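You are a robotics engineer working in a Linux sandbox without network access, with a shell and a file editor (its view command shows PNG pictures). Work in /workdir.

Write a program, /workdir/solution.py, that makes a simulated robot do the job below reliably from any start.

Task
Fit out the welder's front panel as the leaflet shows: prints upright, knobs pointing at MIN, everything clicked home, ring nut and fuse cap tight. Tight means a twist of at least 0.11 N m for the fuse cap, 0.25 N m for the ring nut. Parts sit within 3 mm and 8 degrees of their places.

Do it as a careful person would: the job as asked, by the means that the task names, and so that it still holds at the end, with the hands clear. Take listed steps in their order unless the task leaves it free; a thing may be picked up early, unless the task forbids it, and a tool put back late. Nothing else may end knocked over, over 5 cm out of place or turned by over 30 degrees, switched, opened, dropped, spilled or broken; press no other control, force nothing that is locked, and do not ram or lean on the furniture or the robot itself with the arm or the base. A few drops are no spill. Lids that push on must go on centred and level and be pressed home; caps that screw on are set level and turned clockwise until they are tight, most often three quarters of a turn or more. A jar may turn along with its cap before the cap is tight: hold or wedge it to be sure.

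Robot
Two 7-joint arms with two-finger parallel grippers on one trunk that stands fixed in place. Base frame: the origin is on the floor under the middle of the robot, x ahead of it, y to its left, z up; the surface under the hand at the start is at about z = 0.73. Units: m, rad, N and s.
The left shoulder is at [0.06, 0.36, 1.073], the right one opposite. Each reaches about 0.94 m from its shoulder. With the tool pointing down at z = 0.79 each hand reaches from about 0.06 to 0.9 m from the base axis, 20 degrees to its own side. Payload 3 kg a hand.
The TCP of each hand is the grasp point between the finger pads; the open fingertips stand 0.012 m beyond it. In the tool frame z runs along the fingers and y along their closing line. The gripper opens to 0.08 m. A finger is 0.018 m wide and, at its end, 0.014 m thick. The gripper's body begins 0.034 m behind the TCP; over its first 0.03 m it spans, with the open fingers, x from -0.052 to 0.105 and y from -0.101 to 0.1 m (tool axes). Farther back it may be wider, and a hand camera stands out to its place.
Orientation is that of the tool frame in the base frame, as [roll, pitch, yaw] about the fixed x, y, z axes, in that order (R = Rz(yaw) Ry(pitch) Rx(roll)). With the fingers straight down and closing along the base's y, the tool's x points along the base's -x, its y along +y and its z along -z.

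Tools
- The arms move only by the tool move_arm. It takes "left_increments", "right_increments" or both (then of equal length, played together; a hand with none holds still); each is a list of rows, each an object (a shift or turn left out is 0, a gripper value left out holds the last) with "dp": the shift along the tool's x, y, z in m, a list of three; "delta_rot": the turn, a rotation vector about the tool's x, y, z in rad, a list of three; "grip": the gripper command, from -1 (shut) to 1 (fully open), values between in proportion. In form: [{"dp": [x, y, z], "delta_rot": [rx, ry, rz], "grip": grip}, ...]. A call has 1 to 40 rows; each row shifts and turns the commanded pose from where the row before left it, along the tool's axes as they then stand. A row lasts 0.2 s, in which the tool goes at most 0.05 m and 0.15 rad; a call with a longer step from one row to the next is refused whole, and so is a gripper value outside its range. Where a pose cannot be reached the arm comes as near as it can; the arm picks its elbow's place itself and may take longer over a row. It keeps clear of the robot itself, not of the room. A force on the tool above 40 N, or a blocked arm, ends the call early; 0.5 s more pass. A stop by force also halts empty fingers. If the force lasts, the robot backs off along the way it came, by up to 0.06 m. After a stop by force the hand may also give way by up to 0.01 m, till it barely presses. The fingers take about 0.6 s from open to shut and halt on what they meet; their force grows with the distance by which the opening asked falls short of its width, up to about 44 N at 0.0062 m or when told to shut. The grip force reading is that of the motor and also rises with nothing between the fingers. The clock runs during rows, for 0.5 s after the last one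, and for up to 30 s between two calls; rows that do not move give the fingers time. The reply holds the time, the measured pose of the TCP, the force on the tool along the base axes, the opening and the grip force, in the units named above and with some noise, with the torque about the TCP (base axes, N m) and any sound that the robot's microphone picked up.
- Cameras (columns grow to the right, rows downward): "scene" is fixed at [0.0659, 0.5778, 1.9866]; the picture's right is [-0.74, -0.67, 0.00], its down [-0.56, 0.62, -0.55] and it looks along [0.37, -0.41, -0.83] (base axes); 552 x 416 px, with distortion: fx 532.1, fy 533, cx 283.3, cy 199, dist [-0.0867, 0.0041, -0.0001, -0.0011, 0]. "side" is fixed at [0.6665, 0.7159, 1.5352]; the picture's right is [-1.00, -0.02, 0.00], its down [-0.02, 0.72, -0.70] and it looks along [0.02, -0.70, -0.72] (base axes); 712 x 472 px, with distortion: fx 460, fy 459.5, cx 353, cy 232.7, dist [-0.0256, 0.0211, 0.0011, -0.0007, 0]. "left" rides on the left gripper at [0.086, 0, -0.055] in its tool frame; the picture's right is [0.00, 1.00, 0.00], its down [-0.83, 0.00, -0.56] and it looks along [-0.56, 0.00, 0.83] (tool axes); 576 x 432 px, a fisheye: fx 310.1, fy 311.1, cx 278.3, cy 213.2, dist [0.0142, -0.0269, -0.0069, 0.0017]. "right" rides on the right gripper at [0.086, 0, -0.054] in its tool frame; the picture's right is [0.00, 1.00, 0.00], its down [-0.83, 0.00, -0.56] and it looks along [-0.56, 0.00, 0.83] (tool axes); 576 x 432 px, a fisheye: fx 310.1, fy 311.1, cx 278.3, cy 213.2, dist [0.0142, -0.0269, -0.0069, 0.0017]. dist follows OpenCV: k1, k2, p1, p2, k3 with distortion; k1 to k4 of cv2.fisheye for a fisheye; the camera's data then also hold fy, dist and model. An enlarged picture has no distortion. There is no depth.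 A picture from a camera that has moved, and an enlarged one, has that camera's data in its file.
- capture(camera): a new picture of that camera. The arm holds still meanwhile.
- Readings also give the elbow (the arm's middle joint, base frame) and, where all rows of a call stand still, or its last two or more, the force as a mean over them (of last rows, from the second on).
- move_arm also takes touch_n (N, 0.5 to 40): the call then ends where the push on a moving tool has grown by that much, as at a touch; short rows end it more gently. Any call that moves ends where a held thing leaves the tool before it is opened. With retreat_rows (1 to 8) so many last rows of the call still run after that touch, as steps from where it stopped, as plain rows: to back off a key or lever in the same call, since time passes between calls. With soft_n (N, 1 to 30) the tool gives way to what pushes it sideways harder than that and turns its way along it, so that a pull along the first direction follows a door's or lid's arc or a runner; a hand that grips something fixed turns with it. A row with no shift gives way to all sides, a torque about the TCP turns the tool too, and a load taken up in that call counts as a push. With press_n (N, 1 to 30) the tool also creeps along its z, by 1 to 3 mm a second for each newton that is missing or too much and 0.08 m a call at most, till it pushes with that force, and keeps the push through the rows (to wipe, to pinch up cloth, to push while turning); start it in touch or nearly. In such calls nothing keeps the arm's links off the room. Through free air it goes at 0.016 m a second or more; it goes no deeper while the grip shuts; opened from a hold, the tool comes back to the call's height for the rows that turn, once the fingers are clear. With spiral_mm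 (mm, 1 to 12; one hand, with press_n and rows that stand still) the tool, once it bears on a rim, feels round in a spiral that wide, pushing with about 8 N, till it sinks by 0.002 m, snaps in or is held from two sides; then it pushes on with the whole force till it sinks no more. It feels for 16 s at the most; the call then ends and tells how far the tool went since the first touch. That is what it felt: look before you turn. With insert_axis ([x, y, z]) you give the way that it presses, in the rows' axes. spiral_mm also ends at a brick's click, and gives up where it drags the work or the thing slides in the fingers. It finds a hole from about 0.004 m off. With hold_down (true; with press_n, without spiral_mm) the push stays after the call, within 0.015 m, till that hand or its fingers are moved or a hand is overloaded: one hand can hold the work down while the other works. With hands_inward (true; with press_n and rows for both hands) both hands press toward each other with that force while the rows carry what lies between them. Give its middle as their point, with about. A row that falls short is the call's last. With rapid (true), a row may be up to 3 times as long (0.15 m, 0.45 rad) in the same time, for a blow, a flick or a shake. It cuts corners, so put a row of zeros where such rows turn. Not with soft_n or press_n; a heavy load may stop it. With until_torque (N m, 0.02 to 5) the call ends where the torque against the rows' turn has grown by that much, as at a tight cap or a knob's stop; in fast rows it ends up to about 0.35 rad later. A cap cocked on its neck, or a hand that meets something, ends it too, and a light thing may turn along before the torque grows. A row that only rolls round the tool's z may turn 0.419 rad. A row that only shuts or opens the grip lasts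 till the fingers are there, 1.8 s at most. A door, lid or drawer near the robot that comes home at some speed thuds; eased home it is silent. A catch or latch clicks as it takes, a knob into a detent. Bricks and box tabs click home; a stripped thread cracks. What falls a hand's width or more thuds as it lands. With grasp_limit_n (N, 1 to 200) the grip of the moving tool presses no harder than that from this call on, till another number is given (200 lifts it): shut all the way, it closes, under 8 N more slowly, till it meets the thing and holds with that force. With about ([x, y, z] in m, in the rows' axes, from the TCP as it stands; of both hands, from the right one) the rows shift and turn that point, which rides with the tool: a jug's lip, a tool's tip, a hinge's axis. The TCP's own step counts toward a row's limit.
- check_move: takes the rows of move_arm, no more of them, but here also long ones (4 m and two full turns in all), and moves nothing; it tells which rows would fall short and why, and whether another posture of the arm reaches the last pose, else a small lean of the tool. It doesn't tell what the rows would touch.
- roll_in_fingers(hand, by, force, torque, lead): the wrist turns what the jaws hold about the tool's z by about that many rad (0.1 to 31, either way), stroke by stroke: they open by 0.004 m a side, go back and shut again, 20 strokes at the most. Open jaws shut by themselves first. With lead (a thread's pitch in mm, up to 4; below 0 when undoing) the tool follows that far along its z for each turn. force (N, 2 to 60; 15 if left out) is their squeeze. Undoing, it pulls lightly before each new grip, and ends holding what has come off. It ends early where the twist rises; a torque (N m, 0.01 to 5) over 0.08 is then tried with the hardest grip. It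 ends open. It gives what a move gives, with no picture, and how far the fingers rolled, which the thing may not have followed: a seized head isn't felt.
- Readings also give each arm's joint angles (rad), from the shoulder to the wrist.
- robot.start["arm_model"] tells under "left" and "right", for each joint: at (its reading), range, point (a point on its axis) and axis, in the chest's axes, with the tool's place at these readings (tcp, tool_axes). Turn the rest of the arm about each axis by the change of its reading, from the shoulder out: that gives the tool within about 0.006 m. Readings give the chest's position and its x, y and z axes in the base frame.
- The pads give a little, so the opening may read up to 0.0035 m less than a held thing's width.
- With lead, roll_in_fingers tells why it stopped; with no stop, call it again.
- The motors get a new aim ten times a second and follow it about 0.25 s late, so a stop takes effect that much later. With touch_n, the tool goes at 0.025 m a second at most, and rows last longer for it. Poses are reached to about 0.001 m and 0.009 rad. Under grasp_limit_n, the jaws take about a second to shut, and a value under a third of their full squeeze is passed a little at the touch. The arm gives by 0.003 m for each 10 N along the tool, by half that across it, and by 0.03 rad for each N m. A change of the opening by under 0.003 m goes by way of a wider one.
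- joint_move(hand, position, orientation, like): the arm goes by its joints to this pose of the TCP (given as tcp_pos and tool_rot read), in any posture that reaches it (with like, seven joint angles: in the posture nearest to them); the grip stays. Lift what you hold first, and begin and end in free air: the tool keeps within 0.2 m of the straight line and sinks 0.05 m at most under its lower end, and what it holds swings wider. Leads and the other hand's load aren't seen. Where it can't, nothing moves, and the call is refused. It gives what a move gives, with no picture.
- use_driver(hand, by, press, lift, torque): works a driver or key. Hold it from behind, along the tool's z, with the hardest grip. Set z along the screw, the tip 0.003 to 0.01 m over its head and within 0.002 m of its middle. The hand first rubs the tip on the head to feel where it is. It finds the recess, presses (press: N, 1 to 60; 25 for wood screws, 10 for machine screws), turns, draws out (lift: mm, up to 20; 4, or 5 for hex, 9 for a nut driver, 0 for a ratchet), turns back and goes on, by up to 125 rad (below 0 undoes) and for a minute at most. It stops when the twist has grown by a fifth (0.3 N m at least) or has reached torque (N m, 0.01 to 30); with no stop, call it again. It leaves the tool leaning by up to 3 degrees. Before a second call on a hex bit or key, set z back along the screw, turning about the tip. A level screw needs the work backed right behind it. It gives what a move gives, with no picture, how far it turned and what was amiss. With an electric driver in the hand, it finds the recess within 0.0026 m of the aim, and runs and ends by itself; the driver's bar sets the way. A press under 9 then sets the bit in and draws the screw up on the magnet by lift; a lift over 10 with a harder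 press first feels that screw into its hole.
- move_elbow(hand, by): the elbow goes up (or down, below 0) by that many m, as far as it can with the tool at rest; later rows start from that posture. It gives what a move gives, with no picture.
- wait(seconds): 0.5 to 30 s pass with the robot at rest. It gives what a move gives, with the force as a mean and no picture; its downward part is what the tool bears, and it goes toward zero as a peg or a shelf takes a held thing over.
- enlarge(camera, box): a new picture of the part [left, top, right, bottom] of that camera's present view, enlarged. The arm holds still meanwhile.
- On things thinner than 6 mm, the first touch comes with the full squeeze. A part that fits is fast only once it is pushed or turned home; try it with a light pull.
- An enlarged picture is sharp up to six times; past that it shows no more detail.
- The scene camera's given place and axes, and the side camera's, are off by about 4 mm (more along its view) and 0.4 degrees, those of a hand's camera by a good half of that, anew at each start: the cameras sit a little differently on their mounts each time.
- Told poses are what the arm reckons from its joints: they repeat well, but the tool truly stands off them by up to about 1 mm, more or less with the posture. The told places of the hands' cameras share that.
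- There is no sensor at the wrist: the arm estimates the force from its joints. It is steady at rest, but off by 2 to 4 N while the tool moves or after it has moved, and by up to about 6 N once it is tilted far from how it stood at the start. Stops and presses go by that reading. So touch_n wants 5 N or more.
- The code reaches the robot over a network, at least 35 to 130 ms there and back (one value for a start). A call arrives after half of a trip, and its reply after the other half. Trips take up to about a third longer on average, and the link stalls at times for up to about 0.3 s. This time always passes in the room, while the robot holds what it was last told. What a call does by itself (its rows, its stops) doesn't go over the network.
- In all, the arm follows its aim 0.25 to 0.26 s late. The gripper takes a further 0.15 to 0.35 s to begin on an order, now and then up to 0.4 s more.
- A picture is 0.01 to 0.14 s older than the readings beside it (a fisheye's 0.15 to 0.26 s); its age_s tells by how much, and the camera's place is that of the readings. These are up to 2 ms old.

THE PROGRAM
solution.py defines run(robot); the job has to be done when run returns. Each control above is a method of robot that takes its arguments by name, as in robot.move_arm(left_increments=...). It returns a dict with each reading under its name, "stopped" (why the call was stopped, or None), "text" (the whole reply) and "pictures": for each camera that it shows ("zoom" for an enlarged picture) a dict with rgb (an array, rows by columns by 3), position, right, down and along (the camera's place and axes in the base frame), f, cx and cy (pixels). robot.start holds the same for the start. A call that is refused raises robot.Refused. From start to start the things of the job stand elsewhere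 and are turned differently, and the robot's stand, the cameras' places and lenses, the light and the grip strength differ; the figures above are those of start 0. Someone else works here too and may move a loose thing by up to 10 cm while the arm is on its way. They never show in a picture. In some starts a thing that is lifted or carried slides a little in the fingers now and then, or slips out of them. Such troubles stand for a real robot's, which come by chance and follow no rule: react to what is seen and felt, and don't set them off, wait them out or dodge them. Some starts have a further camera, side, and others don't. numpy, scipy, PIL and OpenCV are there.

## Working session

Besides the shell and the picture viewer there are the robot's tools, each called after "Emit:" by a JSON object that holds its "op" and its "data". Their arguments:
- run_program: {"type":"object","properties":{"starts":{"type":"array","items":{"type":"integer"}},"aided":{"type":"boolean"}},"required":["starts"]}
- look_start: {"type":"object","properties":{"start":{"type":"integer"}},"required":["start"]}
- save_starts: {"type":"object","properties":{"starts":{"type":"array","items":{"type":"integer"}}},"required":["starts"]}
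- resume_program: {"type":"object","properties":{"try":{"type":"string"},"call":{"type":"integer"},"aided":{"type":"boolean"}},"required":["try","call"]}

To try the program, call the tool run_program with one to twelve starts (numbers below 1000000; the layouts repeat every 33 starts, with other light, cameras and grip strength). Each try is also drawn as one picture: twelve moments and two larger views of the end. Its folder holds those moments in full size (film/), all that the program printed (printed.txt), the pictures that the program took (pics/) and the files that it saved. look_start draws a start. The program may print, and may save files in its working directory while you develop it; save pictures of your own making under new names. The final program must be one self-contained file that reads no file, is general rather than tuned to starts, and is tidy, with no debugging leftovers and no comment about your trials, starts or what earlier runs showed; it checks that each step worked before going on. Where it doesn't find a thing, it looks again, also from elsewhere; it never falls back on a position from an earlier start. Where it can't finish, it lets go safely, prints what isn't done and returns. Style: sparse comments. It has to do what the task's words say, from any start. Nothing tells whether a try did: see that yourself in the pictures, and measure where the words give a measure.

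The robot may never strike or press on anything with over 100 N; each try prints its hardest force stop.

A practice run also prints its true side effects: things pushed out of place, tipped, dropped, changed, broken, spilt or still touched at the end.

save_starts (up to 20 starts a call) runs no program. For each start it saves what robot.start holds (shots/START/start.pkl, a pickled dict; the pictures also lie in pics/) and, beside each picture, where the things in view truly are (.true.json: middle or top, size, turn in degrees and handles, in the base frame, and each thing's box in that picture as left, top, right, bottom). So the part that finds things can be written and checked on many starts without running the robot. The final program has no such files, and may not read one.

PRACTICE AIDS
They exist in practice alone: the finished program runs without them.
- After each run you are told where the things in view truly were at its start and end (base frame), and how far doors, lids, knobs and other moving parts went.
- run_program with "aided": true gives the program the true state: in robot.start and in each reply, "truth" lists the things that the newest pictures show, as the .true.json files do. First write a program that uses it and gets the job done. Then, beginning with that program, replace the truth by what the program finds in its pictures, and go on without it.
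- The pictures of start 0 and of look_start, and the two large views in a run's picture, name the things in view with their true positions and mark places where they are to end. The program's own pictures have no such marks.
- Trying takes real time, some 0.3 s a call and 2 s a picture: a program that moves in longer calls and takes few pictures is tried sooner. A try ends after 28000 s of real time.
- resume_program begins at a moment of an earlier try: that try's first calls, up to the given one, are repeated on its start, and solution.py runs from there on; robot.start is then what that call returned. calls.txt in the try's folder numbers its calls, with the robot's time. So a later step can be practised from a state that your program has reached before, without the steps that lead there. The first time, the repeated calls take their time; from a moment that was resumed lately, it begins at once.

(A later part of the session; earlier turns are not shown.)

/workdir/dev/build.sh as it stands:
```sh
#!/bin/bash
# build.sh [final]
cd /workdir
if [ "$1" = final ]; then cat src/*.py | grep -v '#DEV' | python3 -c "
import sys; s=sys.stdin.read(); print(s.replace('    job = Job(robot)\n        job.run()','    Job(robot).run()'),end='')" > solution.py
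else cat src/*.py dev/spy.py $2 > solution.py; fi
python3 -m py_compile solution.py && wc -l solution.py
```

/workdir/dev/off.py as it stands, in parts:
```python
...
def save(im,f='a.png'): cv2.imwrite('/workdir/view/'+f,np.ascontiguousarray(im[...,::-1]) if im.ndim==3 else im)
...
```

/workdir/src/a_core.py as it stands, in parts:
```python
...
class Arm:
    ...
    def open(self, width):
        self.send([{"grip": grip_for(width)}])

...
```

```bash
cd /workdir; cat dev/spy.py; cat src/g_job.py
```

```text
# ---- development only
import time as _time, pickle as _pickle
DEBUG = {}
TRUTH = {}
_LOG = []
_T0 = _time.time()
_SPY = []
_print = print
np.set_printoptions(precision=4, suppress=True, linewidth=200)
def _fmt(a):
    if isinstance(a, np.ndarray): return '[' + ' '.join(f'{x:.1f}' if np.abs(a).max() > 1.3 or a.size > 3 or np.abs(a).max() < .3 and 0 else f'{x:.4g}' for x in np.round(a.ravel(), 4)) + ']'
    if isinstance(a, (list, tuple)): return '[' + ', '.join(map(_fmt, a)) + ']'
    if isinstance(a, float): return f'{a:.4g}'
    return str(a)
def log(*a):
    _LOG.append(f'#{_SPY[0].n if _SPY else 0} ' + ' '.join(map(_fmt, a)))
    try: open('log.txt', 'a').write(_LOG[-1] + '\n') if _SPY else None
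    except Exception: pass
def print(*a, **k):
    log('!!', *a); _print(*a, **k)
def _truth(part):
    return TRUTH.get('panel fuse' if part.name == 'fuse' else part.name)
def describe(g):
    t = _truth(g.part); s = f'{g.agreement * 100:.0f}/{g.colour * 100:.0f}/w{g.worth:.0f}'
    tl = tilt_of(g.pose) / DEG
    m = apply(g.pose, g.part.shape.middle)
    if t is None: return s + f'@{m[0]:.3f},{m[1]:.3f}' + (f',T{tl:.0f}' if tl > .5 else '')
    e = (m - t['centre']) * 1000
    s += f' e{e[0]:.1f},{e[1]:.1f}' + (f',z{e[2]:.1f}' if abs(e[2]) > 1 else '') if np.linalg.norm(e) < 20 else f' FAR@{m[0]:.3f},{m[1]:.3f}'
    if tl > .5 or t['tilt']: s += f" T{tl:.0f}/{t['tilt']}"
    elif g.shape.turned: s += f" y{wrap(lean_and_yaw(g.pose[:3, :3])[1] - t['yaw'] * DEG) / DEG:.1f}"
    return s
def truth_in_hand(part, pose):
    t = _truth(part)
    if t is None: return ''
    return (np.array(t['centre']) - apply(pose, part.shape.middle)) * 1000, 'tilt', t['tilt'], 'yaw', t['yaw']
class Spy:
    def __init__(s, robot):
        s.r, s.n, s.start, s.Refused, s.pics = robot, 0, robot.start, robot.Refused, []
        s.elbow = s.j4 = 0; s.joints = []; _SPY.append(s); s.take(robot.start); s.last = robot.start
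    def take(s, r):
        for t in r.get('truth') or []: TRUTH[t['name']] = t
    def __getattr__(s, name):
        f = getattr(s.r, name)
        def call(**k):
            r = f(**k); s.n += 1
            if name in ('capture', 'enlarge'):
                s.take(r); h = k['camera']
                if h in HANDS:
                    a = s.job.arms[h]
                    s.pics.append(dict(n=s.n, hand=h, kind=name, pose=a.pose, opening=a.opening, correction=a.correction.copy(), tones=list(a.mat_tones)[-40:], truth={t['name']: t for t in r.get('truth') or []}))
            elif name != 'check_move':
                s.last = r
                if 'right_elbow' in r:
                    s.joints.append((s.n, r['left_joint angles'], r['right_joint angles'], r['right_elbow'], [r[h + k] for h in HANDS for k in ('_tcp_pos', '_tool_rot')])); s.elbow = min(s.elbow, r['right_elbow'][1]); s.j4 = max(s.j4, r['right_joint angles'][3], r['left_joint angles'][3])
                if name in ('joint_move', 'move_elbow'): log('  .', name, k['hand'], np.round(r[k['hand'] + '_joint angles'], 2).tolist())
                if r.get('heard') and 'spiral_mm' not in k or r['stopped'] and 'spiral_mm' not in k and name == 'move_arm': log('  .', name, r.get('heard'), r['stopped'], [np.round(r[h + '_tcp_pos'], 3).tolist() for h in HANDS if h + '_increments' in k])
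            return r
        return call
    def finish(s):
        job = s.job
        try:
            _pickle.dump(dict(pics=s.pics, joints=s.joints, panel=job.panel, panels=job.panels, bench={k: (v.astype(np.float16) if k == 'floor' and 0 else v) for k, v in vars(job.bench).items()}), open('data.pkl', 'wb'))
        except Exception as e: _print('dump', e)
        _print(f"elbow {s.elbow:.3f} wall {job.bench.right if job.bench else 0:.3f} j4 {s.j4:.2f} calls {s.n} clock {s.last['clock']:.0f} real {_time.time() - _T0:.0f}")


# ---------------------------------------------------------------- the job

TRAVEL_Z = 0.865
HOVER = 0.045


def at_least(pose, z):
    return raised(pose, max(0, z - pose[2, 3]))


def way_up(pose):
    """The steepest way out for fingers that stand beside a part."""
    return unit(np.array([0, 0, 1]) - pose[2, 1] * pose[:3, 1])


def pair_up(views, earlier):
    """Links each view to the earlier one from the same place."""
    for view in views:
        view.earlier = next((other for other in earlier
                             if other is not view and np.linalg.norm(other.position - view.position) < 0.01), None)


class Job:
    def __init__(self, robot):
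        self.robot = robot
        self.arms = {name: Arm(robot, name) for name in HANDS}
        self.parts = leaflet_steps()
        self.connector = next(part for part in self.parts if part.name == "torch connector")
        self.guesses, self.failures = [], []
        self.first_views, self.bench, self.panel, self.panels = None, None, None, None
        self.fuse_way, self.way_views = None, []

    def room(self, without=None):
        return Room(self.bench, [part for part in self.parts if part is not without and part.pose is not None])

    # ------------------------------------------------------------ moving

    def park(self, arm):
        """Brings the arm to rest above its side of the bench; returns whether it had to move."""
        rest = frame((0.48, SIDE[arm.name] * 0.36, 1.2), DOWN)
        if arm.near(rest, 0.02, 0.2):
            return False
        high = at_least(arm.pose, 0.96)
        high[:2, 3] = min(high[0, 3], 0.56), np.clip(high[1, 3], -0.36, 0.36)
        for pose in (high, rest):
            if self.bench is None:
                arm.move(at_least(arm.pose, 1.02), at_least(pose, 1.02))
            else:
                self.travel(arm, pose, self.room())
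            if arm.pose[2, 3] > 0.94 and arm.swing(rest, ELBOW_UP):
                break
        return True

    def use(self, name):
        """That arm in a good posture, with the other one out of its way."""
        self.park(self.arms[HANDS[1 - HANDS.index(name)]])
        if abs(self.arms[name].joints[2]) > 0.8:
            self.park(self.arms[name])
        return self.arms[name]

    @staticmethod
    def route(name, start, goal, room):
        """Poses that lead up, across and down to the goal, as clear of everything as can be."""
        def drawn_back(pose):
            return shifted(pose, [min(0, 0.56 - pose[0, 3]), 0, 0])

        best = (np.inf, None)
        for height, detour in itertools.product((TRAVEL_Z, 0.93, 1.03), (False, True)):
            up, over = at_least(start, height), at_least(goal, height)
            way = [up, drawn_back(up), drawn_back(over), over] if detour else [up, over]
            path = np.array(path_through(name, way, 0.02))
            fault = np.maximum(0.03 - room.clearance(name, path, 0.06, 0.014, 0.014), 0).sum()
            fault += 0.05 * np.isinf(strain(name, path)).sum()
            if fault < best[0] - 0.002:
                best = fault, way
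            if not fault:
                break
        return [*best[1], goal]

    def travel(self, arm, goal, room, **options):
        wall = self.bench.left if arm.name == "left" else -self.bench.right
        return arm.move(*self.route(arm.name, arm.pose, goal, room), leeway=wall - 0.105, **options)

    def reachable(self, arm, stops, room):
        """Asks the robot whether the arm can follow the routes through the stops."""
        way = [arm.pose]
        for stop in stops:
            way += self.route(arm.name, way[-1], stop, room)
        path = path_through(arm.name, way, 0.5, 0.6)
        try:
            reply = self.robot.check_move(**{arm.name + "_increments": Arm.rows(path)})
        except self.robot.Refused:
            return True
        log('check', arm.name, reply['text'][:230]) if 'fall short' in reply['text'] else None #DEV
        return "fall short" not in reply["text"]

    # ------------------------------------------------------------ looking

    def wide_view(self, arm):
        return View(self.robot.capture(camera=arm.name)["pictures"][arm.name], arm)

    def zoom(self, arm, point, reach):
        """An enlarged view of what lies within reach of the point."""
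        lens = arm.lens
        local = apply(inverse(arm.pose @ arm.mount @ frame(arm.correction[:3], turn(arm.correction[3:]))), point)
        middle = lens_pixels(local, lens["f"], np.array([lens["cx"], lens["cy"]]), lens["dist"])
        size = np.array(lens["rgb"].shape[1::-1])
        half = int(np.clip(lens["f"] * math.atan2(reach, np.linalg.norm(local)), 46, size[1] / 2 - 2))
        column, row = (int(c) for c in np.clip(middle, half, size - half))
        reply = self.robot.enlarge(camera=arm.name, box=[column - half, row - half, column + half, row + half])
        return View(reply["pictures"]["zoom"], arm)

    def vantages(self, arm, point, distances, count, room):
        """Tool poses from which the camera sees the point well, from different sides."""
        poses, rays, costs = [], [], []
        for heading, slant, distance in itertools.product(np.arange(-150, 181, 30) * DEG,
                                                          np.array([10, 24, 38, 50]) * DEG, distances):
            rays.append(yawed(heading) @ (math.sin(slant), 0, -math.cos(slant)))
            poses.append(arm.looking(point - distance * rays[-1], heading, slant))
            hidden = 1 - self.bench.in_sight(point + disc(0.025, -0.004, 8), point - distance * rays[-1]).mean()
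            costs.append(4 * hidden + 8 * (distance - distances[0]) + 0.4 * slant ** 2)
        poses, rays = np.array(poses), np.array(rays)
        costs = costs + 0.5 * strain(arm.name, poses)
        costs[room.clearance(arm.name, poses, 0.08, 0.014, 0.014) < 0.02] = np.inf
        chosen = []
        while len(chosen) < count and np.isfinite(costs.min()):
            chosen.append(costs.argmin())
            costs += 1.5 * np.exp(-np.square(rays - rays[chosen[-1]]).sum(-1) / 0.4)
            costs[chosen[-1]] = np.inf
        return sorted(poses[chosen], key=lambda pose: attitude(arm.name, pose)[2])

    def views_of(self, arm, point, distances, count, reach=None):
        room, views = self.room(), []
        for pose in self.vantages(arm, point, distances, count, room):
            self.travel(arm, pose, room, pause=2)
            views.append(self.zoom(arm, point, reach) if reach else self.wide_view(arm))
        return views

    def sweep(self):
        """Wide views of the whole bench, lane by lane from the middle outward."""
        views = []
        for name in HANDS:
            arm, stations = self.use(name), [(0.43, 14), (0.56, 24), (0.68, 34)]
            self.park(arm)
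            for lane in (0.11, 0.32, 0.53):
                if lane > 0.4:
                    _, _, right, left = mat_extent(mat_seen(views))
                    lane = min(lane, (left if name == "left" else -right) - 0.14)
                    if lane < 0.37:
                        break
                for x, slant in stations:
                    arm.move(arm.looking((x, SIDE[name] * lane, 1.06), 0, slant * DEG), pause=2)
                    views.append(self.wide_view(arm))
                stations.reverse()
        return views

    def locate_panel(self):
        for _ in range(3):
            self.first_views = self.sweep()
            panel = find_panel(self.first_views)
            if panel is not None:
                self.bench = Bench(self.first_views, panel)
                near = [view for name in HANDS[::-1]
                        for view in self.views_of(self.use(name), panel[:3, 3], (0.25, 0.32), 5, 0.14)]
                self.panel, self.panels = calibrate(near, panel)
            if self.panel is not None:
                log('panel', self.panel[:3, 3], lean_and_yaw(self.panel[:3, :3])[1] / DEG, 'arms', (self.panels['left'] - self.panel)[:3, 3] * 1000, [a.correction * 1000 for a in self.arms.values()]) #DEV
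                for view in self.first_views:
                    view.place(view.arm.correction)
                return
        raise Trouble("the panel is not to be seen")

    def survey(self, views):
        """Finds the bench's fixed things and the loose parts."""
        self.bench = Bench(views, self.panel)
        self.bench.fix(self.parts)
        pair_up(views, self.first_views)
        self.search(views, ~self.bench.panel if views is self.first_views else self.bench.inside)

    def search(self, views, region):
        """Adds what the views show in the region; what was known of it before counts for less."""
        parts = [part for part in self.parts if not part.mounted]
        for guess in self.guesses:
            if self.bench.height(guess.middle, region):
                guess.credit, guess.views = 0.2 * min(guess.credit, 1), None
        self.guesses += guess_places([part for part in parts if part.shape is not FUSE], views, self.bench, region)
        self.assign()
        log('search', ' '.join(f'{p.name[:2]}{p.name.split()[-1][0]}:' + (describe(p.guess) if p.guess else 'NONE') for p in parts)) #DEV

    def assign(self):
        chosen = share_out([guess for guess in self.guesses if plausible(guess, self.bench)])
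        for part in self.parts:
            if not part.mounted:
                part.guess = chosen.get(part)
                part.pose = part.guess and part.guess.pose

    def forget(self, point, radius):
        self.guesses = [guess for guess in self.guesses if np.linalg.norm((guess.middle - point)[:2]) > radius]

    def doubt(self, part):
        """The part needs a new look; a weak guess that keeps giving trouble is set aside."""
        guess = part.guess
        if guess.views and part.troubles > 1 and not guess.coloured and guess.agreement < 0.7:
            part.ruled_out.append(guess.middle)
        guess.views = None
        self.assign()

    def nearer_hand(self, point):
        return "left" if point[1] > 0 else "right"

    def inspect(self, part, hand=None):
        """Looks closely at where the part is thought to be, and settles what is there."""
        point, doubtful = part.middle, part.troubles or tilt_of(part.pose) > 0.01 or not part.guess.coloured
        hints = {part: []}
        for guess in sorted(self.guesses, key=lambda guess: -guess.worth):
            if guess.overlaps(part.guess) and guess.worth > 0.15 * part.guess.worth and not guess.part.mounted:
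                hints.setdefault(guess.part, []).extend([guess.pose] * (tilt_of(guess.pose) > 0.01))
        for other in self.parts:
            unsure = not (other.mounted or other.guess and other.guess.coloured and other.guess.agreement > 0.45)
            if doubtful and unsure and FUSE not in (part.shape, other.shape):
                hints.setdefault(other, [])
        reach = max(other.shape.radius for other in hints) + LOOK_MARGIN + 0.008
        arm = self.use(hand or self.nearer_hand(point))
        views = self.views_of(arm, point, (0.21, 0.27, 0.35), 3 if doubtful else 2, reach)
        if not views:
            raise Trouble(f"there is no view of the {part.name}")
< truncated lines 296-396 >
...d) > 7:
                break
        return None

    def last_look(self, arm, part):
        """From just above the part: it must still be there, and its pose is made more exact."""
        guess = part.guess
        view = self.zoom(arm, part.middle, part.shape.radius + LOOK_MARGIN + 0.004)
        *earlier, last = fine_patches([part], [*guess.views, view], part.middle, self.bench)
        alone = refine([last], guess.shape, guess.pose, np.eye(6)[:2], [3 * MM])
        here, there = (agreement([last], guess.shape, pose) for pose in (guess.pose, alone))
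        log('last look', describe(Guess(part, guess.shape, guess.pose, [last])), f'bare {last.bare(guess.shape, guess.pose):.2f} there {there:.2f} alone', (alone - guess.pose)[:3, 3] * 1000) #DEV
        if np.linalg.norm((alone - guess.pose)[:3, 3]) < 3.5 * MM:
            here = there
        if here < 0.3 and last.bare(guess.shape, guess.pose) > 0.3 or there > max(here + 0.15, 0.4):
            raise Trouble(f"the {part.name} has moved")
        if here > 0.5 * guess.agreement:
            freedoms = freedoms_of(guess.shape, guess.pose, guess.upright or guess.shape is FUSE)
            part.pose = refine([last] * len(earlier) + earlier, guess.shape, guess.pose, freedoms, [0.7 * MM])
        if guess.upright and part.shape.dial:
            part.pose = part.pose @ frame(rotation=yawed(print_turn(part.shape, part.pose, [*guess.views, view])))
            log('turned', describe(Guess(part, guess.shape, part.pose))) #DEV

    def take(self, arm, part, plan):
        grip = part.pose @ plan.grip
        back = way_up(grip)
        if not self.travel(arm, shifted(grip, HOVER * back), self.room(part), opening=plan.opening, pause=2):
            self.failures.append((arm.name, grip))
            self.park(arm)
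            raise Trouble(f"the arm does not get to the {part.name}")
        self.last_look(arm, part)
        grip = part.pose @ plan.grip
        self.failures.append((arm.name, grip))
        arm.settle(shifted(grip, 0.7 * HOVER * back))
        if not arm.ease(grip) or not arm.settle(grip):
            log('blocked', (arm.pose - grip)[:3, 3] * 1000, arm.reply['stopped']) #DEV
            arm.move(shifted(arm.pose, HOVER * back), step=0.01)
            raise Trouble(f"the fingers do not get to the {part.name}")
        arm.shut(15 if part.shape is FUSE else 200)
        log('grip', f'{arm.opening * 1000:.1f} of {plan.width * 1000:.1f}', arm.reply[arm.name + '_force']) #DEV
        give = 1 if part.shape is FUSE else 0.35
        least, most = (-4.5 * MM, 2 * MM) if plan.final else (-max(give * plan.width, 4.5 * MM), 9 * MM)
        if not max(plan.width + least, 2.5 * MM) < arm.opening < plan.width + most:
            self.let_go(arm, plan.opening)
            raise Trouble(f"the fingers missed the {part.name}")
        self.failures.pop()
        self.forget(part.middle, 0.6 * part.shape.radius)
        self.guesses = [guess for guess in self.guesses if guess.part is not part or not guess.views]
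        arm.loaded, part.pose, part.guess, part.just_moved = True, None, None, False
        if plan.final:
            part.ruled_out = [other.guess.middle for other in self.parts if other.guess]
        if not self.on_thread(arm, part, plan):
            arm.move(shifted(grip, HOVER * back), step=0.012)
            self.check_held(arm, part)

    def on_thread(self, arm, part, plan):
        """Whether a part that screws on is so far down that it must not be pulled."""
        off = (arm.pose @ inverse(plan.hold) - part.target(self.panels[arm.name]))[:3, 3]
        return bool(part.thread) and np.linalg.norm(off[:2]) < 5 * MM and off[2] < part.entry - part.seat - 4.5 * MM

    def expect(self, part, pose):
        """Notes where a part has just been left."""
        self.guesses += [Guess(other, other.shape, pose) for other in self.parts
                         if other is part or other.twin_of(part) and not other.mounted]
        self.assign()

    def check_held(self, arm, part):
        if arm.reply["stopped"]:
            arm.rest()
        part.last_seen = arm.pose[:3, 3]
        if arm.opening < 2.5 * MM:
            arm.loaded, target = False, part.target(self.panel)
            if np.linalg.norm((target[:3, 3] - part.last_seen)[:2]) < 0.025:
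                self.expect(part, raised(target, part.entry - part.seat))
            raise Trouble(f"the {part.name} slipped out of the fingers")

    def carry(self, arm, part, goal):
        for _ in range(2):
            arrived = self.travel(arm, goal, self.room())
            self.check_held(arm, part)
            if arrived:
                return
        raise Trouble(f"the {part.name} cannot be carried there")

    def let_go(self, arm, opening):
        arm.open(max(opening, arm.opening + 4 * MM))
        arm.loaded = False
        arm.move(shifted(arm.pose, HOVER * way_up(arm.pose)), step=0.012, pause=2)

    def put_down(self, arm, part, plan):
        down = plan.goal @ plan.hold
        self.carry(arm, part, raised(down, 0.025))
        arm.ease(raised(down, 0.3 * MM), 6)
        self.check_held(arm, part)
        pose = arm.pose @ inverse(plan.hold)
        log('put down', (arm.pose - down)[:3, 3] * 1000, arm.reply['stopped']) #DEV
        self.let_go(arm, plan.release)
        part.just_moved = True
        if tilt_of(pose) < 40 * DEG:
            pose = resting(part.shape, yawed(lean_and_yaw(pose[:3, :3])[1]), pose[:2, 3], TABLE_Z)
        self.expect(part, pose)

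    def put_aside(self, arm, part, plan):
        """Frees the hand of a part that could not be brought to its goal."""
        room = self.room()
        try:
            if arm.ease(raised(arm.pose, 0.02), 15) and set_down(plan, part.shape, plan.goal[:3, :3], room,
                                                                 room.free_spots(3)):
                self.put_down(arm, part, plan)
        except (Trouble, self.robot.Refused) as trouble:
            print(trouble)
        if arm.loaded:
            arm.ease(raised(arm.pose, TABLE_Z - arm.pose[2, 3]), 6)
            part.last_seen = arm.pose[:3, 3]
            self.expect(part, arm.pose @ inverse(plan.hold))
            self.let_go(arm, plan.opening)

    # ------------------------------------------------------------ mounting

    def insert(self, arm, part, plan):
        """Feels the part into its hole."""
        seat, depth = plan.goal @ plan.hold, part.entry - part.seat
        above = raised(seat, self.panels[arm.name][2, 3] + part.entry + 4 * MM - plan.goal[2, 3])
        pressing = {"insert_axis": (-seat[2, :3]).tolist(), "press_n": 25 if part.clicks else 12}
        if self.on_thread(arm, part, plan):
            arm.send([{}] * 10, **pressing)
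            return
        self.carry(arm, part, raised(above, 0.022))
        arm.settle(raised(above, 0.022))
        self.zoom(arm, apply(arm.pose @ inverse(plan.hold), part.shape.middle), part.shape.radius + 0.012) #DEV
        log('in hand', part.name, truth_in_hand(part, arm.pose @ inverse(plan.hold))) #DEV
        # The parts of the torch socket sit loose; feeling about would only drag them askew.
        loose = np.array_equal(part.hole, self.connector.hole)
        for spiral in [{}] * loose + [{"spiral_mm": 3}, {"spiral_mm": 6}]:
            arm.heard = ""
            if arm.ease(above):
                arm.settle(above)
            self.check_held(arm, part)
            arm.send([{}] * 10, **spiral, **pressing)
            why = str(arm.reply['stopped'])[-130:-43] #DEV
            self.check_held(arm, part)
            log('insert', spiral.get('spiral_mm'), (arm.pose - seat)[:3, 3] * 1000, arm.heard, f'{arm.opening * 1000:.1f}', arm.reply[arm.name + '_force'], why) #DEV
            entered = arm.pose[2, 3] - seat[2, 3] < (depth - 4.5 * MM if spiral else 3 * MM)
            if part.clicks and entered and "snap" not in arm.heard:
                arm.send([{}] * 8, **pressing | {"press_n": 30})
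                log('press', (arm.pose - seat)[:3, 3] * 1000, arm.heard) #DEV
            if "snap" in arm.heard or entered and not part.clicks:
                return
            if not arm.ease(raised(arm.pose, above[2, 3] + 3 * MM - arm.pose[2, 3]), 15 if part.thread else 35):
                if part.thread:
                    return
        raise Trouble(f"the {part.name} does not go in")

    def screw(self, arm, part, plan):
        """Turns the part till it is tight. If that fails, or leaves a print askew, it is taken off again."""
        lead, travel, torque = part.thread
        seat, rolled, fault = plan.goal @ plan.hold, 0, "does not get tight"
        arm.open(arm.opening + 6 * MM)
        arm.settle(seat)
        for _ in range(4):
            reply = arm.roll(12, lead, torque=torque)
            log('roll', reply['fingers rolled'], reply['stopped'], reply.get('heard'), arm.pose[:3, 3]) #DEV
            rolled += abs(reply["fingers rolled"])
            if tight := "torque" in (reply["stopped"] or ""):
                break
        if tight and rolled > 0.6 * 2 * math.pi * travel / lead:
            self.let_go(arm, 0)
            arm.unwind()
            printed, most = (self.connector, 6.5) if part.shape is NUT else (part, 8 if part.attempts < 8 else 180)
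            if self.is_straight(arm, printed, most):
                return
            arm.ease(raised(seat, -travel * MM))
            arm.loaded, fault = True, "ended askew" if printed is part else "has turned the connector"
        for _ in range(3):
            if "come off" in (arm.roll(-12, -lead)["stopped"] or ""):
                break
        arm.shut(200)
        arm.ease(raised(arm.pose, 0.02), 15)
        arm.unwind()
        self.check_held(arm, part)
        raise Trouble(f"the {part.name} {fault}")

    def is_straight(self, arm, part, most=6.5):
        """Whether the print of a part in its place is upright within so many degrees, seen from where the arm is."""
        pose = part.home(self.panel)
        view = self.zoom(arm, apply(pose, 2 * part.shape.middle), 0.025)
        log('turn', part.name, f'{print_turn(part.shape, pose, [view], 180) / DEG:.0f}', (_truth(part) or {}).get('yaw')) #DEV
        return abs(print_turn(part.shape, pose, [view], 180)) <= most * DEG

    def reject(self, part, fault):
        """Notes that a part in its place has to be taken out and fitted anew."""
        part.mounted = False
        self.bench.fix(self.parts)
        self.expect(part, part.target(self.panel))
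        raise Trouble(f"the {part.name} {fault}")

    def press_home(self, arm, part, plan):
        """Presses on the part's top with the fingertips; returns how far it stands above its seat."""
        rotation = (plan.goal @ plan.hold)[:3, :3]
        edge = (np.clip(-0.09 * rotation[2, 0], -9 * MM, 9 * MM), 0, 12 * MM)
        top = apply(part.target(self.panels[arm.name]), 2 * part.shape.middle)
        touching = frame(top - rotation @ edge, rotation)
        arm.move(raised(touching, 0.02), opening=max(plan.width - 0.024, 0), pause=5)
        arm.ease(raised(touching, -5 * MM), 8)
        high = arm.pose[2, 3] - touching[2, 3]
        log('top', f'{high * 1000:.1f}', arm.reply[arm.name + '_force']) #DEV
        arm.move(raised(touching, HOVER), step=0.012, opening=plan.release, pause=4)
        return high

    def mount(self, arm, part, plan):
        self.insert(arm, part, plan)
        if part.thread:
            self.screw(arm, part, plan)
        else:
            self.let_go(arm, plan.release)
            if not part.clicks and abs(self.press_home(arm, part, plan)) > 2.5 * MM:
                self.reject(part, "is not seated")
            if part.shape.dial and not self.is_straight(arm, part):
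                self.reject(part, "is not straight")
        log('mounted', part.name) #DEV
        part.pose, part.mounted = part.home(self.panel), True
        self.bench.fix(self.parts)
        self.assign()

    def recheck_connector(self):
        """Nothing keys the connector, so a mishap with the nut may have turned it."""
        top = apply(self.connector.pose, 2 * self.connector.shape.middle)
        views = self.views_of(self.use(self.nearer_hand(top)), top, (0.21, 0.27), 2, 0.025)
        log('recheck', print_turn(self.connector.shape, self.connector.pose, views, 180) / DEG, (_truth(self.connector) or {}).get('yaw')) #DEV
        if views and abs(print_turn(self.connector.shape, self.connector.pose, views, 180)) > 4.5 * DEG:
            self.reject(self.connector, "has turned")

    def handle(self, part):
        """Takes the part and mounts it, or brings it to where that will be possible."""
        self.find(part)
        if part.shape is NUT and part.troubles and np.linalg.norm((part.pose - self.connector.pose)[:2, 3]) > 0.03:
            self.recheck_connector()
        if part.shape is FUSE and self.fuse_way is None:
            self.note_way(part)
        plan = self.choose(part)
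        if plan is None:
            self.doubt(part)
            raise Trouble(f"there is no way to take the {part.name}")
        arm = self.use(plan.hand)
        try:
            self.take(arm, part, plan)
            (self.mount if plan.final else self.put_down)(arm, part, plan)
        except (Trouble, self.robot.Refused):
            if arm.loaded:
                self.put_aside(arm, part, plan)
            elif part.guess is not None:
                self.doubt(part)
            raise

    def fit_parts(self):
        """Works on the first step that is not done, till all are or one has used up its attempts."""
        while todo := [part for part in self.parts if not part.mounted]:
            todo = [part for part in todo if not hasattr(part, 'skip')] #DEV
            if not todo: return #DEV
            part = todo[0]
            part.attempts += 1
            if part.attempts > 14 or part.troubles > 5: #DEV
                print(f"not done: the {part.name}"); part.skip = True; continue #DEV
            if part.attempts > 14:
                return
            try:
                self.handle(part)
            except (Trouble, self.robot.Refused) as trouble:
                print(trouble)
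                part.troubles += 1
                part.troubles += 4 * ("to be found" in str(trouble)) #DEV

    def run(self):
        try:
            self.locate_panel()
            self.survey(self.first_views)
            self.fit_parts()
        except (Trouble, self.robot.Refused) as trouble:
            print(trouble)
        for arm in self.arms.values():
            self.park(arm)
        missing = [part.name for part in self.parts if not part.mounted]
        print("not done: " + ", ".join(missing) if missing else "the panel is fitted out")


def run(robot):
    robot = Spy(robot) #DEV
    job = Job(robot)
    robot.job = job #DEV
    try: #DEV
        job.run()
    except Exception as e: #DEV
        import traceback; log('CRASH', traceback.format_exc()); _print('CRASH', repr(e)[:200]) #DEV
    finally: #DEV
        robot.finish() #DEV
```

```bash
cd /workdir/runs/036_start368; ls pics | grep png | tr '\n' ' '; grep -n -E "capture|enlarge|roll" calls.txt | awk '$2>420 && $2<960' | tr '\n' ';'
```

```text
000_left.png 000_right.png 000_scene.png 000_side.png 007_left.png 009_left.png 011_left.png 014_left.png 016_left.png 018_left.png 021_left.png 023_left.png 025_left.png 030_right.png 033_right.png 035_right.png 038_right.png 040_right.png 042_right.png 045_right.png 047_right.png 049_right.png 052_zoom.png 054_zoom.png 057_zoom.png 059_zoom.png 062_zoom.png 068_zoom.png 070_zoom.png 073_zoom.png 075_zoom.png 078_zoom.png 084_zoom.png 086_zoom.png 089_zoom.png 096_zoom.png 112_zoom.png 114_zoom.png 120_zoom.png 138_zoom.png 140_zoom.png 146_zoom.png 167_zoom.png 169_zoom.png 172_zoom.png 175_zoom.png 198_zoom.png 201_zoom.png 204_zoom.png 220_zoom.png 222_zoom.png 228_zoom.png 248_zoom.png 250_zoom.png 254_zoom.png 273_zoom.png 276_zoom.png 279_zoom.png 298_zoom.png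 301_zoom.png 305_zoom.png 326_zoom.png 328_zoom.png 331_zoom.png 357_zoom.png 361_zoom.png 363_zoom.png 366_zoom.png 370_zoom.png 394_zoom.png 396_zoom.png 398_zoom.png 401_zoom.png 404_zoom.png 407_zoom.png 410_zoom.png 413_zoom.png 416_zoom.png 420_zoom.png 442_zoom.png 444_zoom.png 446_zoom.png 449_zoom.png 472_zoom.png 476_zoom.png 478_zoom.png 481_zoom.png 501_zoom.png 503_zoom.png 506_zoom.png 525_zoom.png 527_zoom.png 529_zoom.png 535_zoom.png 549_zoom.png 551_zoom.png 553_zoom.png 558_zoom.png 574_zoom.png 576_zoom.png 579_zoom.png 598_zoom.png 602_zoom.png 604_zoom.png 607_zoom.png 624_zoom.png 219:219 422.4 s enlarge;237:237 447.4 s enlarge;240:240 452.9 s enlarge;243:243 458.4 s enlarge;261:261 483.9 s enlarge;263:263 489.0 s enlarge;267:267 495.3 s enlarge;287:287 527.0 s enlarge;289:289 530.1 s enlarge;292:292 533.6 s enlarge;316:316 577.6 s enlarge;320:320 587.2 s enlarge;322:322 590.1 s enlarge;325:325 595.4 s enlarge;329:329 606.5 s enlarge;346:346 668.7 s roll_in_fingers;347:347 713.2 s roll_in_fingers;350:350 716.2 s enlarge;352:352 720.8 s enlarge;354:354 723.8 s enlarge;357:357 729.2 s enlarge;360:360 736.4 s enlarge;363:363 741.9 s enlarge;366:366 748.6 s enlarge;368:368 751.3 s enlarge;371:371 756.6 s enlarge;375:375 762.3 s enlarge;396:396 800.9 s enlarge;398:398 804.4 s enlarge;400:400 808.3 s enlarge;403:403 815.9 s enlarge;420:420 879.4 s roll_in_fingers;421:421 923.5 s roll_in_fingers;424:424 926.7 s enlarge;428:428 937.0 s enlarge;430:430 942.5 s enlarge;433:433 945.1 s enlarge;
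```

```bash
cd /workdir; python3 - <<'E'
from PIL import Image, ImageDraw
import glob
fs=[f for f in sorted(glob.glob('runs/036_start368/pics/*_zoom.png')) if 394<=int(f.split('/')[-1][:3])<=476]
W=260
im=Image.new('RGB',(W*6,W*3))
for i,f in enumerate(fs[:18]):
    t=Image.open(f).convert('RGB').resize((W,W)); ImageDraw.Draw(t).text((3,3),f.split('/')[-1][:3],fill='yellow'); im.paste(t,(i%6*W,i//6*W))
im.save('/tmp/sheet368.png')
E
dev/build.sh
```

```text
2539 solution.py
```

View /tmp/sheet368.png

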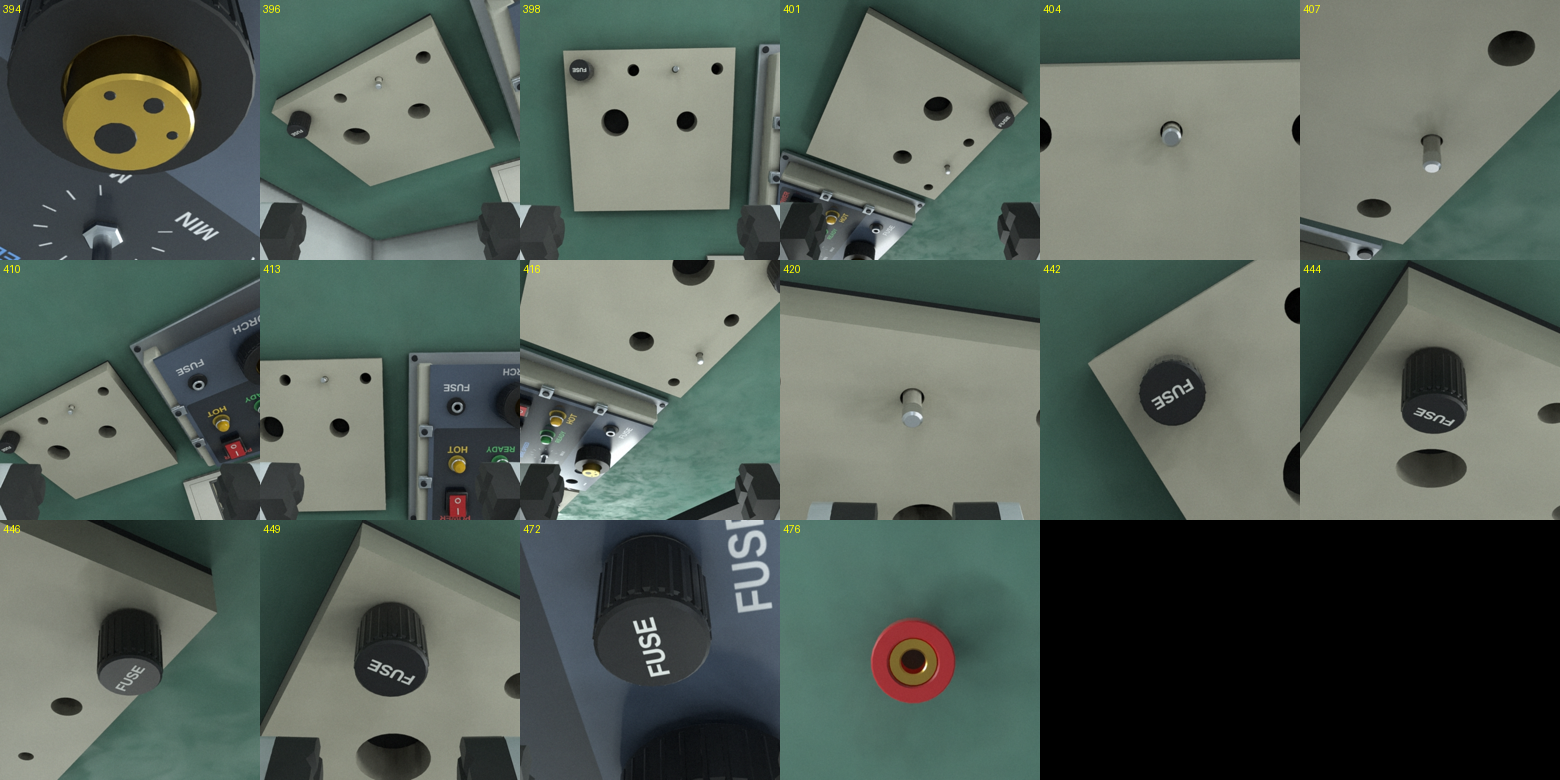

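Emit:
{"op": "run_program", "data": {"starts": [366,361], "aided": true}}

```text
start 366: the program ran to its end; ended at 1587 s after 635 calls; force stops 0; side effects: none; picture: runs/037_start366/film.png
truly, at the start (base frame, m): insulating bush middle [0.438, -0.261, 0.741], turned -32.0 degrees; torch connector middle [0.573, -0.532, 0.748], turned -155.0 degrees; panel fuse middle [0.589, -0.323, 0.75], turned -94.0 degrees; volt meter middle [0.45, -0.021, 0.742], turned -168.0 degrees; amp meter middle [0.593, 0.402, 0.742], turned -114.0 degrees; gas rocker middle [0.488, 0.044, 0.745], turned -119.0 degrees; power rocker middle [0.791, 0.292, 0.745], turned 175.0 degrees; voltage knob middle [0.578, 0.152, 0.763], turned 0.0 degrees; speed knob middle [0.578, 0.309, 0.763], turned -90.0 degrees; ready lens middle [0.461, -0.197, 0.745], turned 125.0 degrees; overheat lens middle [0.501, -0.276, 0.745], turned 30.0 degrees; minus terminal middle [0.788, 0.11, 0.745], turned -119.0 degrees; plus terminal middle [0.853, 0.38, 0.745], turned -175.0 degrees; ring nut middle [0.734, -0.366, 0.765], turned -94.0 degrees; fuse cap middle [0.581, -0.43, 0.765], turned -94.0 degrees; torch parts board middle [0.663, -0.359, 0.742], turned -94.0 degrees
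truly, at the end (base frame, m): insulating bush middle [0.6, -0.103, 0.777], turned -21.0 degrees; torch connector middle [0.6, -0.102, 0.788], turned -90.0 degrees; volt meter middle [0.726, 0.018, 0.766], turned -90.0 degrees; amp meter middle [0.726, -0.052, 0.766], turned -90.0 degrees; gas rocker middle [0.726, -0.118, 0.769], turned -90.0 degrees; power rocker middle [0.726, -0.17, 0.769], turned -90.0 degrees; voltage knob middle [0.664, 0.018, 0.782], turned -93.0 degrees; speed knob middle [0.664, -0.052, 0.782], turned -89.0 degrees; ready lens middle [0.676, -0.118, 0.769], turned 170.0 degrees; overheat lens middle [0.676, -0.17, 0.769], turned -9.0 degrees; minus terminal middle [0.594, 0.03, 0.768], turned 161.0 degrees; plus terminal middle [0.594, -0.022, 0.768], turned 155.0 degrees; ring nut middle [0.6, -0.102, 0.785], turned -63.0 degrees; fuse cap middle [0.604, -0.174, 0.784], turned -95.0 degrees
the fuse cap ended askew
the fuse cap ended askew
the panel is fitted out
elbow -0.489 wall -0.630 j4 2.74 calls 635 clock 1587 real 1878

start 361: the program ran to its end; ended at 1463 s after 728 calls; force stops 0; side effects: none; picture: runs/037_start361/film.png
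truly, at the start (base frame, m): insulating bush middle [0.835, -0.421, 0.741], turned 139.0 degrees; torch connector middle [0.47, -0.083, 0.748], turned -47.0 degrees; panel fuse middle [0.539, -0.327, 0.75], turned -109.0 degrees; volt meter middle [0.492, 0.101, 0.742], turned 139.0 degrees; amp meter middle [0.597, 0.38, 0.742], turned 45.0 degrees; gas rocker middle [0.412, 0.265, 0.745], turned -113.0 degrees; power rocker middle [0.761, 0.371, 0.745], turned -151.0 degrees; voltage knob middle [0.578, 0.152, 0.763], turned 0.0 degrees; speed knob middle [0.578, 0.309, 0.763], turned -90.0 degrees; ready lens middle [0.458, -0.204, 0.745], turned -79.0 degrees; overheat lens middle [0.763, -0.291, 0.745], turned 148.0 degrees; minus terminal middle [0.445, 0.034, 0.745], turned 33.0 degrees; plus terminal middle [0.854, 0.239, 0.745], turned 177.0 degrees; ring nut middle [0.661, -0.401, 0.765], turned -109.0 degrees; fuse cap middle [0.512, -0.373, 0.765], turned -143.0 degrees; control parts board middle [0.65, 0.23, 0.742], turned -90.0 degrees
truly, at the end (base frame, m): insulating bush middle [0.6, -0.102, 0.777], turned 166.0 degrees; torch connector middle [0.601, -0.103, 0.788], turned -90.0 degrees; volt meter middle [0.726, 0.018, 0.766], turned -90.0 degrees; amp meter middle [0.726, -0.052, 0.766], turned -91.0 degrees; gas rocker middle [0.726, -0.118, 0.769], turned -90.0 degrees; power rocker middle [0.726, -0.17, 0.769], turned -90.0 degrees; voltage knob middle [0.664, 0.018, 0.782], turned -90.0 degrees; speed knob middle [0.664, -0.052, 0.782], turned -89.0 degrees; ready lens middle [0.676, -0.118, 0.769], turned -18.0 degrees; overheat lens middle [0.676, -0.17, 0.769], turned 110.0 degrees; minus terminal middle [0.594, 0.03, 0.768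], turned 34.0 degrees; plus terminal middle [0.594, -0.022, 0.768], turned -61.0 degrees; ring nut middle [0.6, -0.102, 0.785], turned -57.0 degrees; fuse cap middle [0.604, -0.174, 0.784], turned -87.0 degrees
the overheat lens slipped out of the fingers
the fingers missed the overheat lens
the fingers missed the overheat lens
the plus terminal slipped out of the fingers
the panel is fitted out
elbow -0.485 wall -0.630 j4 2.77 calls 728 clock 1463 real 1695
```

```bash
cd /workdir; cp /tmp/final_v2.py solution.py; grep -h -o -E "stopped in row [0-9]+ \([a-z]+ hand\): [^;]*" runs/0[23]*/log.txt | sed -E 's/row [0-9]+ \([a-z]+ hand\)//; s/[0-9.]+/N/g' | sort | uniq -c | sort -rn | head; grep -n -B3 -A2 -i -E "over 40|above 40|limit|exceed|overload" runs/02[5-9]*/log.txt runs/03*/log.txt | cut -c1-260 | head -90
python3 - <<'E'
from PIL import Image, ImageDraw
import glob
fs=[f for f in sorted(glob.glob('runs/036_start368/pics/*_zoom.png')) if 298<=int(f.split('/')[-1][:3])<=394]
W=260
im=Image.new('RGB',(W*6,W*2))
for i,f in enumerate(fs[:12]):
    t=Image.open(f).convert('RGB').resize((W,W)); ImageDraw.Draw(t).text((3,3),f.split('/')[-1][:3],fill='yellow'); im.paste(t,(i%6*W,i//6*W))
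im.save('/tmp/sheet368.png')
E
```

```text
    526 stopped in : it sank and bears again, or is held from two sides
    325 stopped in : the force on the tool changed by as much as was asked
     39 stopped in : the held thing left the tool
     11 stopped in : the arm was blocked
      8 stopped in : the arm was blocked (forearm on something outside)
      4 stopped in : the force on the tool passed its limit at N N (the readings are from after the stop)
runs/027_start168/log.txt-37-#228 in hand amp meter [[0.4 1.6 -0.3], tilt, 0, yaw, -90]
runs/027_start168/log.txt-38-#229   . move_arm None stopped in row 3 (left hand): the force on the tool changed by as much as was asked; the commanded pose now lies on the row's line, as far along as the tool got [[0.727, -0.053, 0.824]]
runs/027_start168/log.txt-39-#231 insert 3 [0.3 -3.1 40.4]  29.1 [-1.4, 3.8, 9] 
runs/027_start168/log.txt:40:#233   . move_arm None stopped in row 3 (left hand): the force on the tool passed its limit at 46 N (the readings are from after the stop); the commanded pose is now the measured one [[0.729, -0.058, 0.823]]
runs/027_start168/log.txt-41-#235 insert 6 [3.6 0.5 39.8]  29.1 [-5.6, 2.3, 8.9] 
runs/027_start168/log.txt-42-#238   . move_arm None stopped in row 3 (left hand): the force on the tool changed by as much as was asked; the commanded pose now lies on the row's line, as far along as the tool got [[0.731, -0.05, 0.824]]
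--
runs/030_start231/log.txt-124-#456 last look 77/62/w270 e1.0,-0.4 bare 0.05 there 0.76 alone [-0.0655 0.148 0]
runs/030_start231/log.txt-125-#461 grip 5.4 of 5.5 [0.4, -0.8, 0.6]
runs/030_start231/log.txt-126-#466 in hand fuse [[-0.4198 0.1992 0.4998], tilt, 1, yaw, -105]
runs/030_start231/log.txt:127:#471 insert 3 [-0.5 1.3 -3.2]  5.4 [0.9, -0.1, 0.9]  the force on the tool passed its limit at 40 N (the readings are from after the stop);
runs/030_start231/log.txt-128-#475   . move_arm None stopped in row 5 (right hand): the force on the tool changed by as much as was asked; the commanded pose now lies on the row's line, as far along as the tool got [[0.604, -0.174, 0.802]]
runs/030_start231/log.txt-129-#475 top 0.5 [0.2, 0.6, 0.8]
--
runs/032_start302/log.txt-89-#332   . joint_move right [-1.14, 1.52, 1.55, 2.17, -1.55, 1.53, -3.65]
runs/032_start302/log.txt-90-#334   . joint_move right [-1.14, 1.52, 1.55, 2.17, -1.55, 1.53, -3.65]
runs/032_start302/log.txt-91-#336   . joint_move right [-1.14, 1.52, 1.55, 2.17, -1.55, 1.53, -3.65]
runs/032_start302/log.txt:92:#338   . move_arm None stopped in row 3 (right hand): the force on the tool passed its limit at 40 N (the readings are from after the stop); the commanded pose is now the measured one [[0.583, -0.255, 0.789]]
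runs/032_start302/log.txt-93-#341   . joint_move right [-1.15, 1.48, 1.54, 2.17, -1.53, 1.5, -3.64]
runs/032_start302/log.txt-94-#343   . joint_move right [-1.15, 1.48, 1.54, 2.17, -1.53, 1.5, -3.64]
--
runs/032_start307/log.txt-324-#998   . joint_move right [-0.94, 1.56, 1.56, 2.12, -1.56, 1.56, -3.64]
runs/032_start307/log.txt-325-#1000   . joint_move right [-0.94, 1.56, 1.56, 2.12, -1.56, 1.56, -3.64]
runs/032_start307/log.txt-326-#1002   . joint_move right [-0.94, 1.56, 1.56, 2.12, -1.56, 1.56, -3.64]
runs/032_start307/log.txt:327:#1004   . move_arm None stopped in row 3 (right hand): the force on the tool passed its limit at 40 N (the readings are from after the stop); the commanded pose is now the measured one [[0.568, -0.16, 0.792]]
runs/032_start307/log.txt-328-#1005 !! the fuse cap cannot be carried there
runs/032_start307/log.txt-329-#1006   . move_arm None stopped in row 2 (right hand): the force on the tool changed by as much as was asked; the commanded pose now lies on the row's line, as far along as the tool got [[0.568, -0.16, 0.792]]
```

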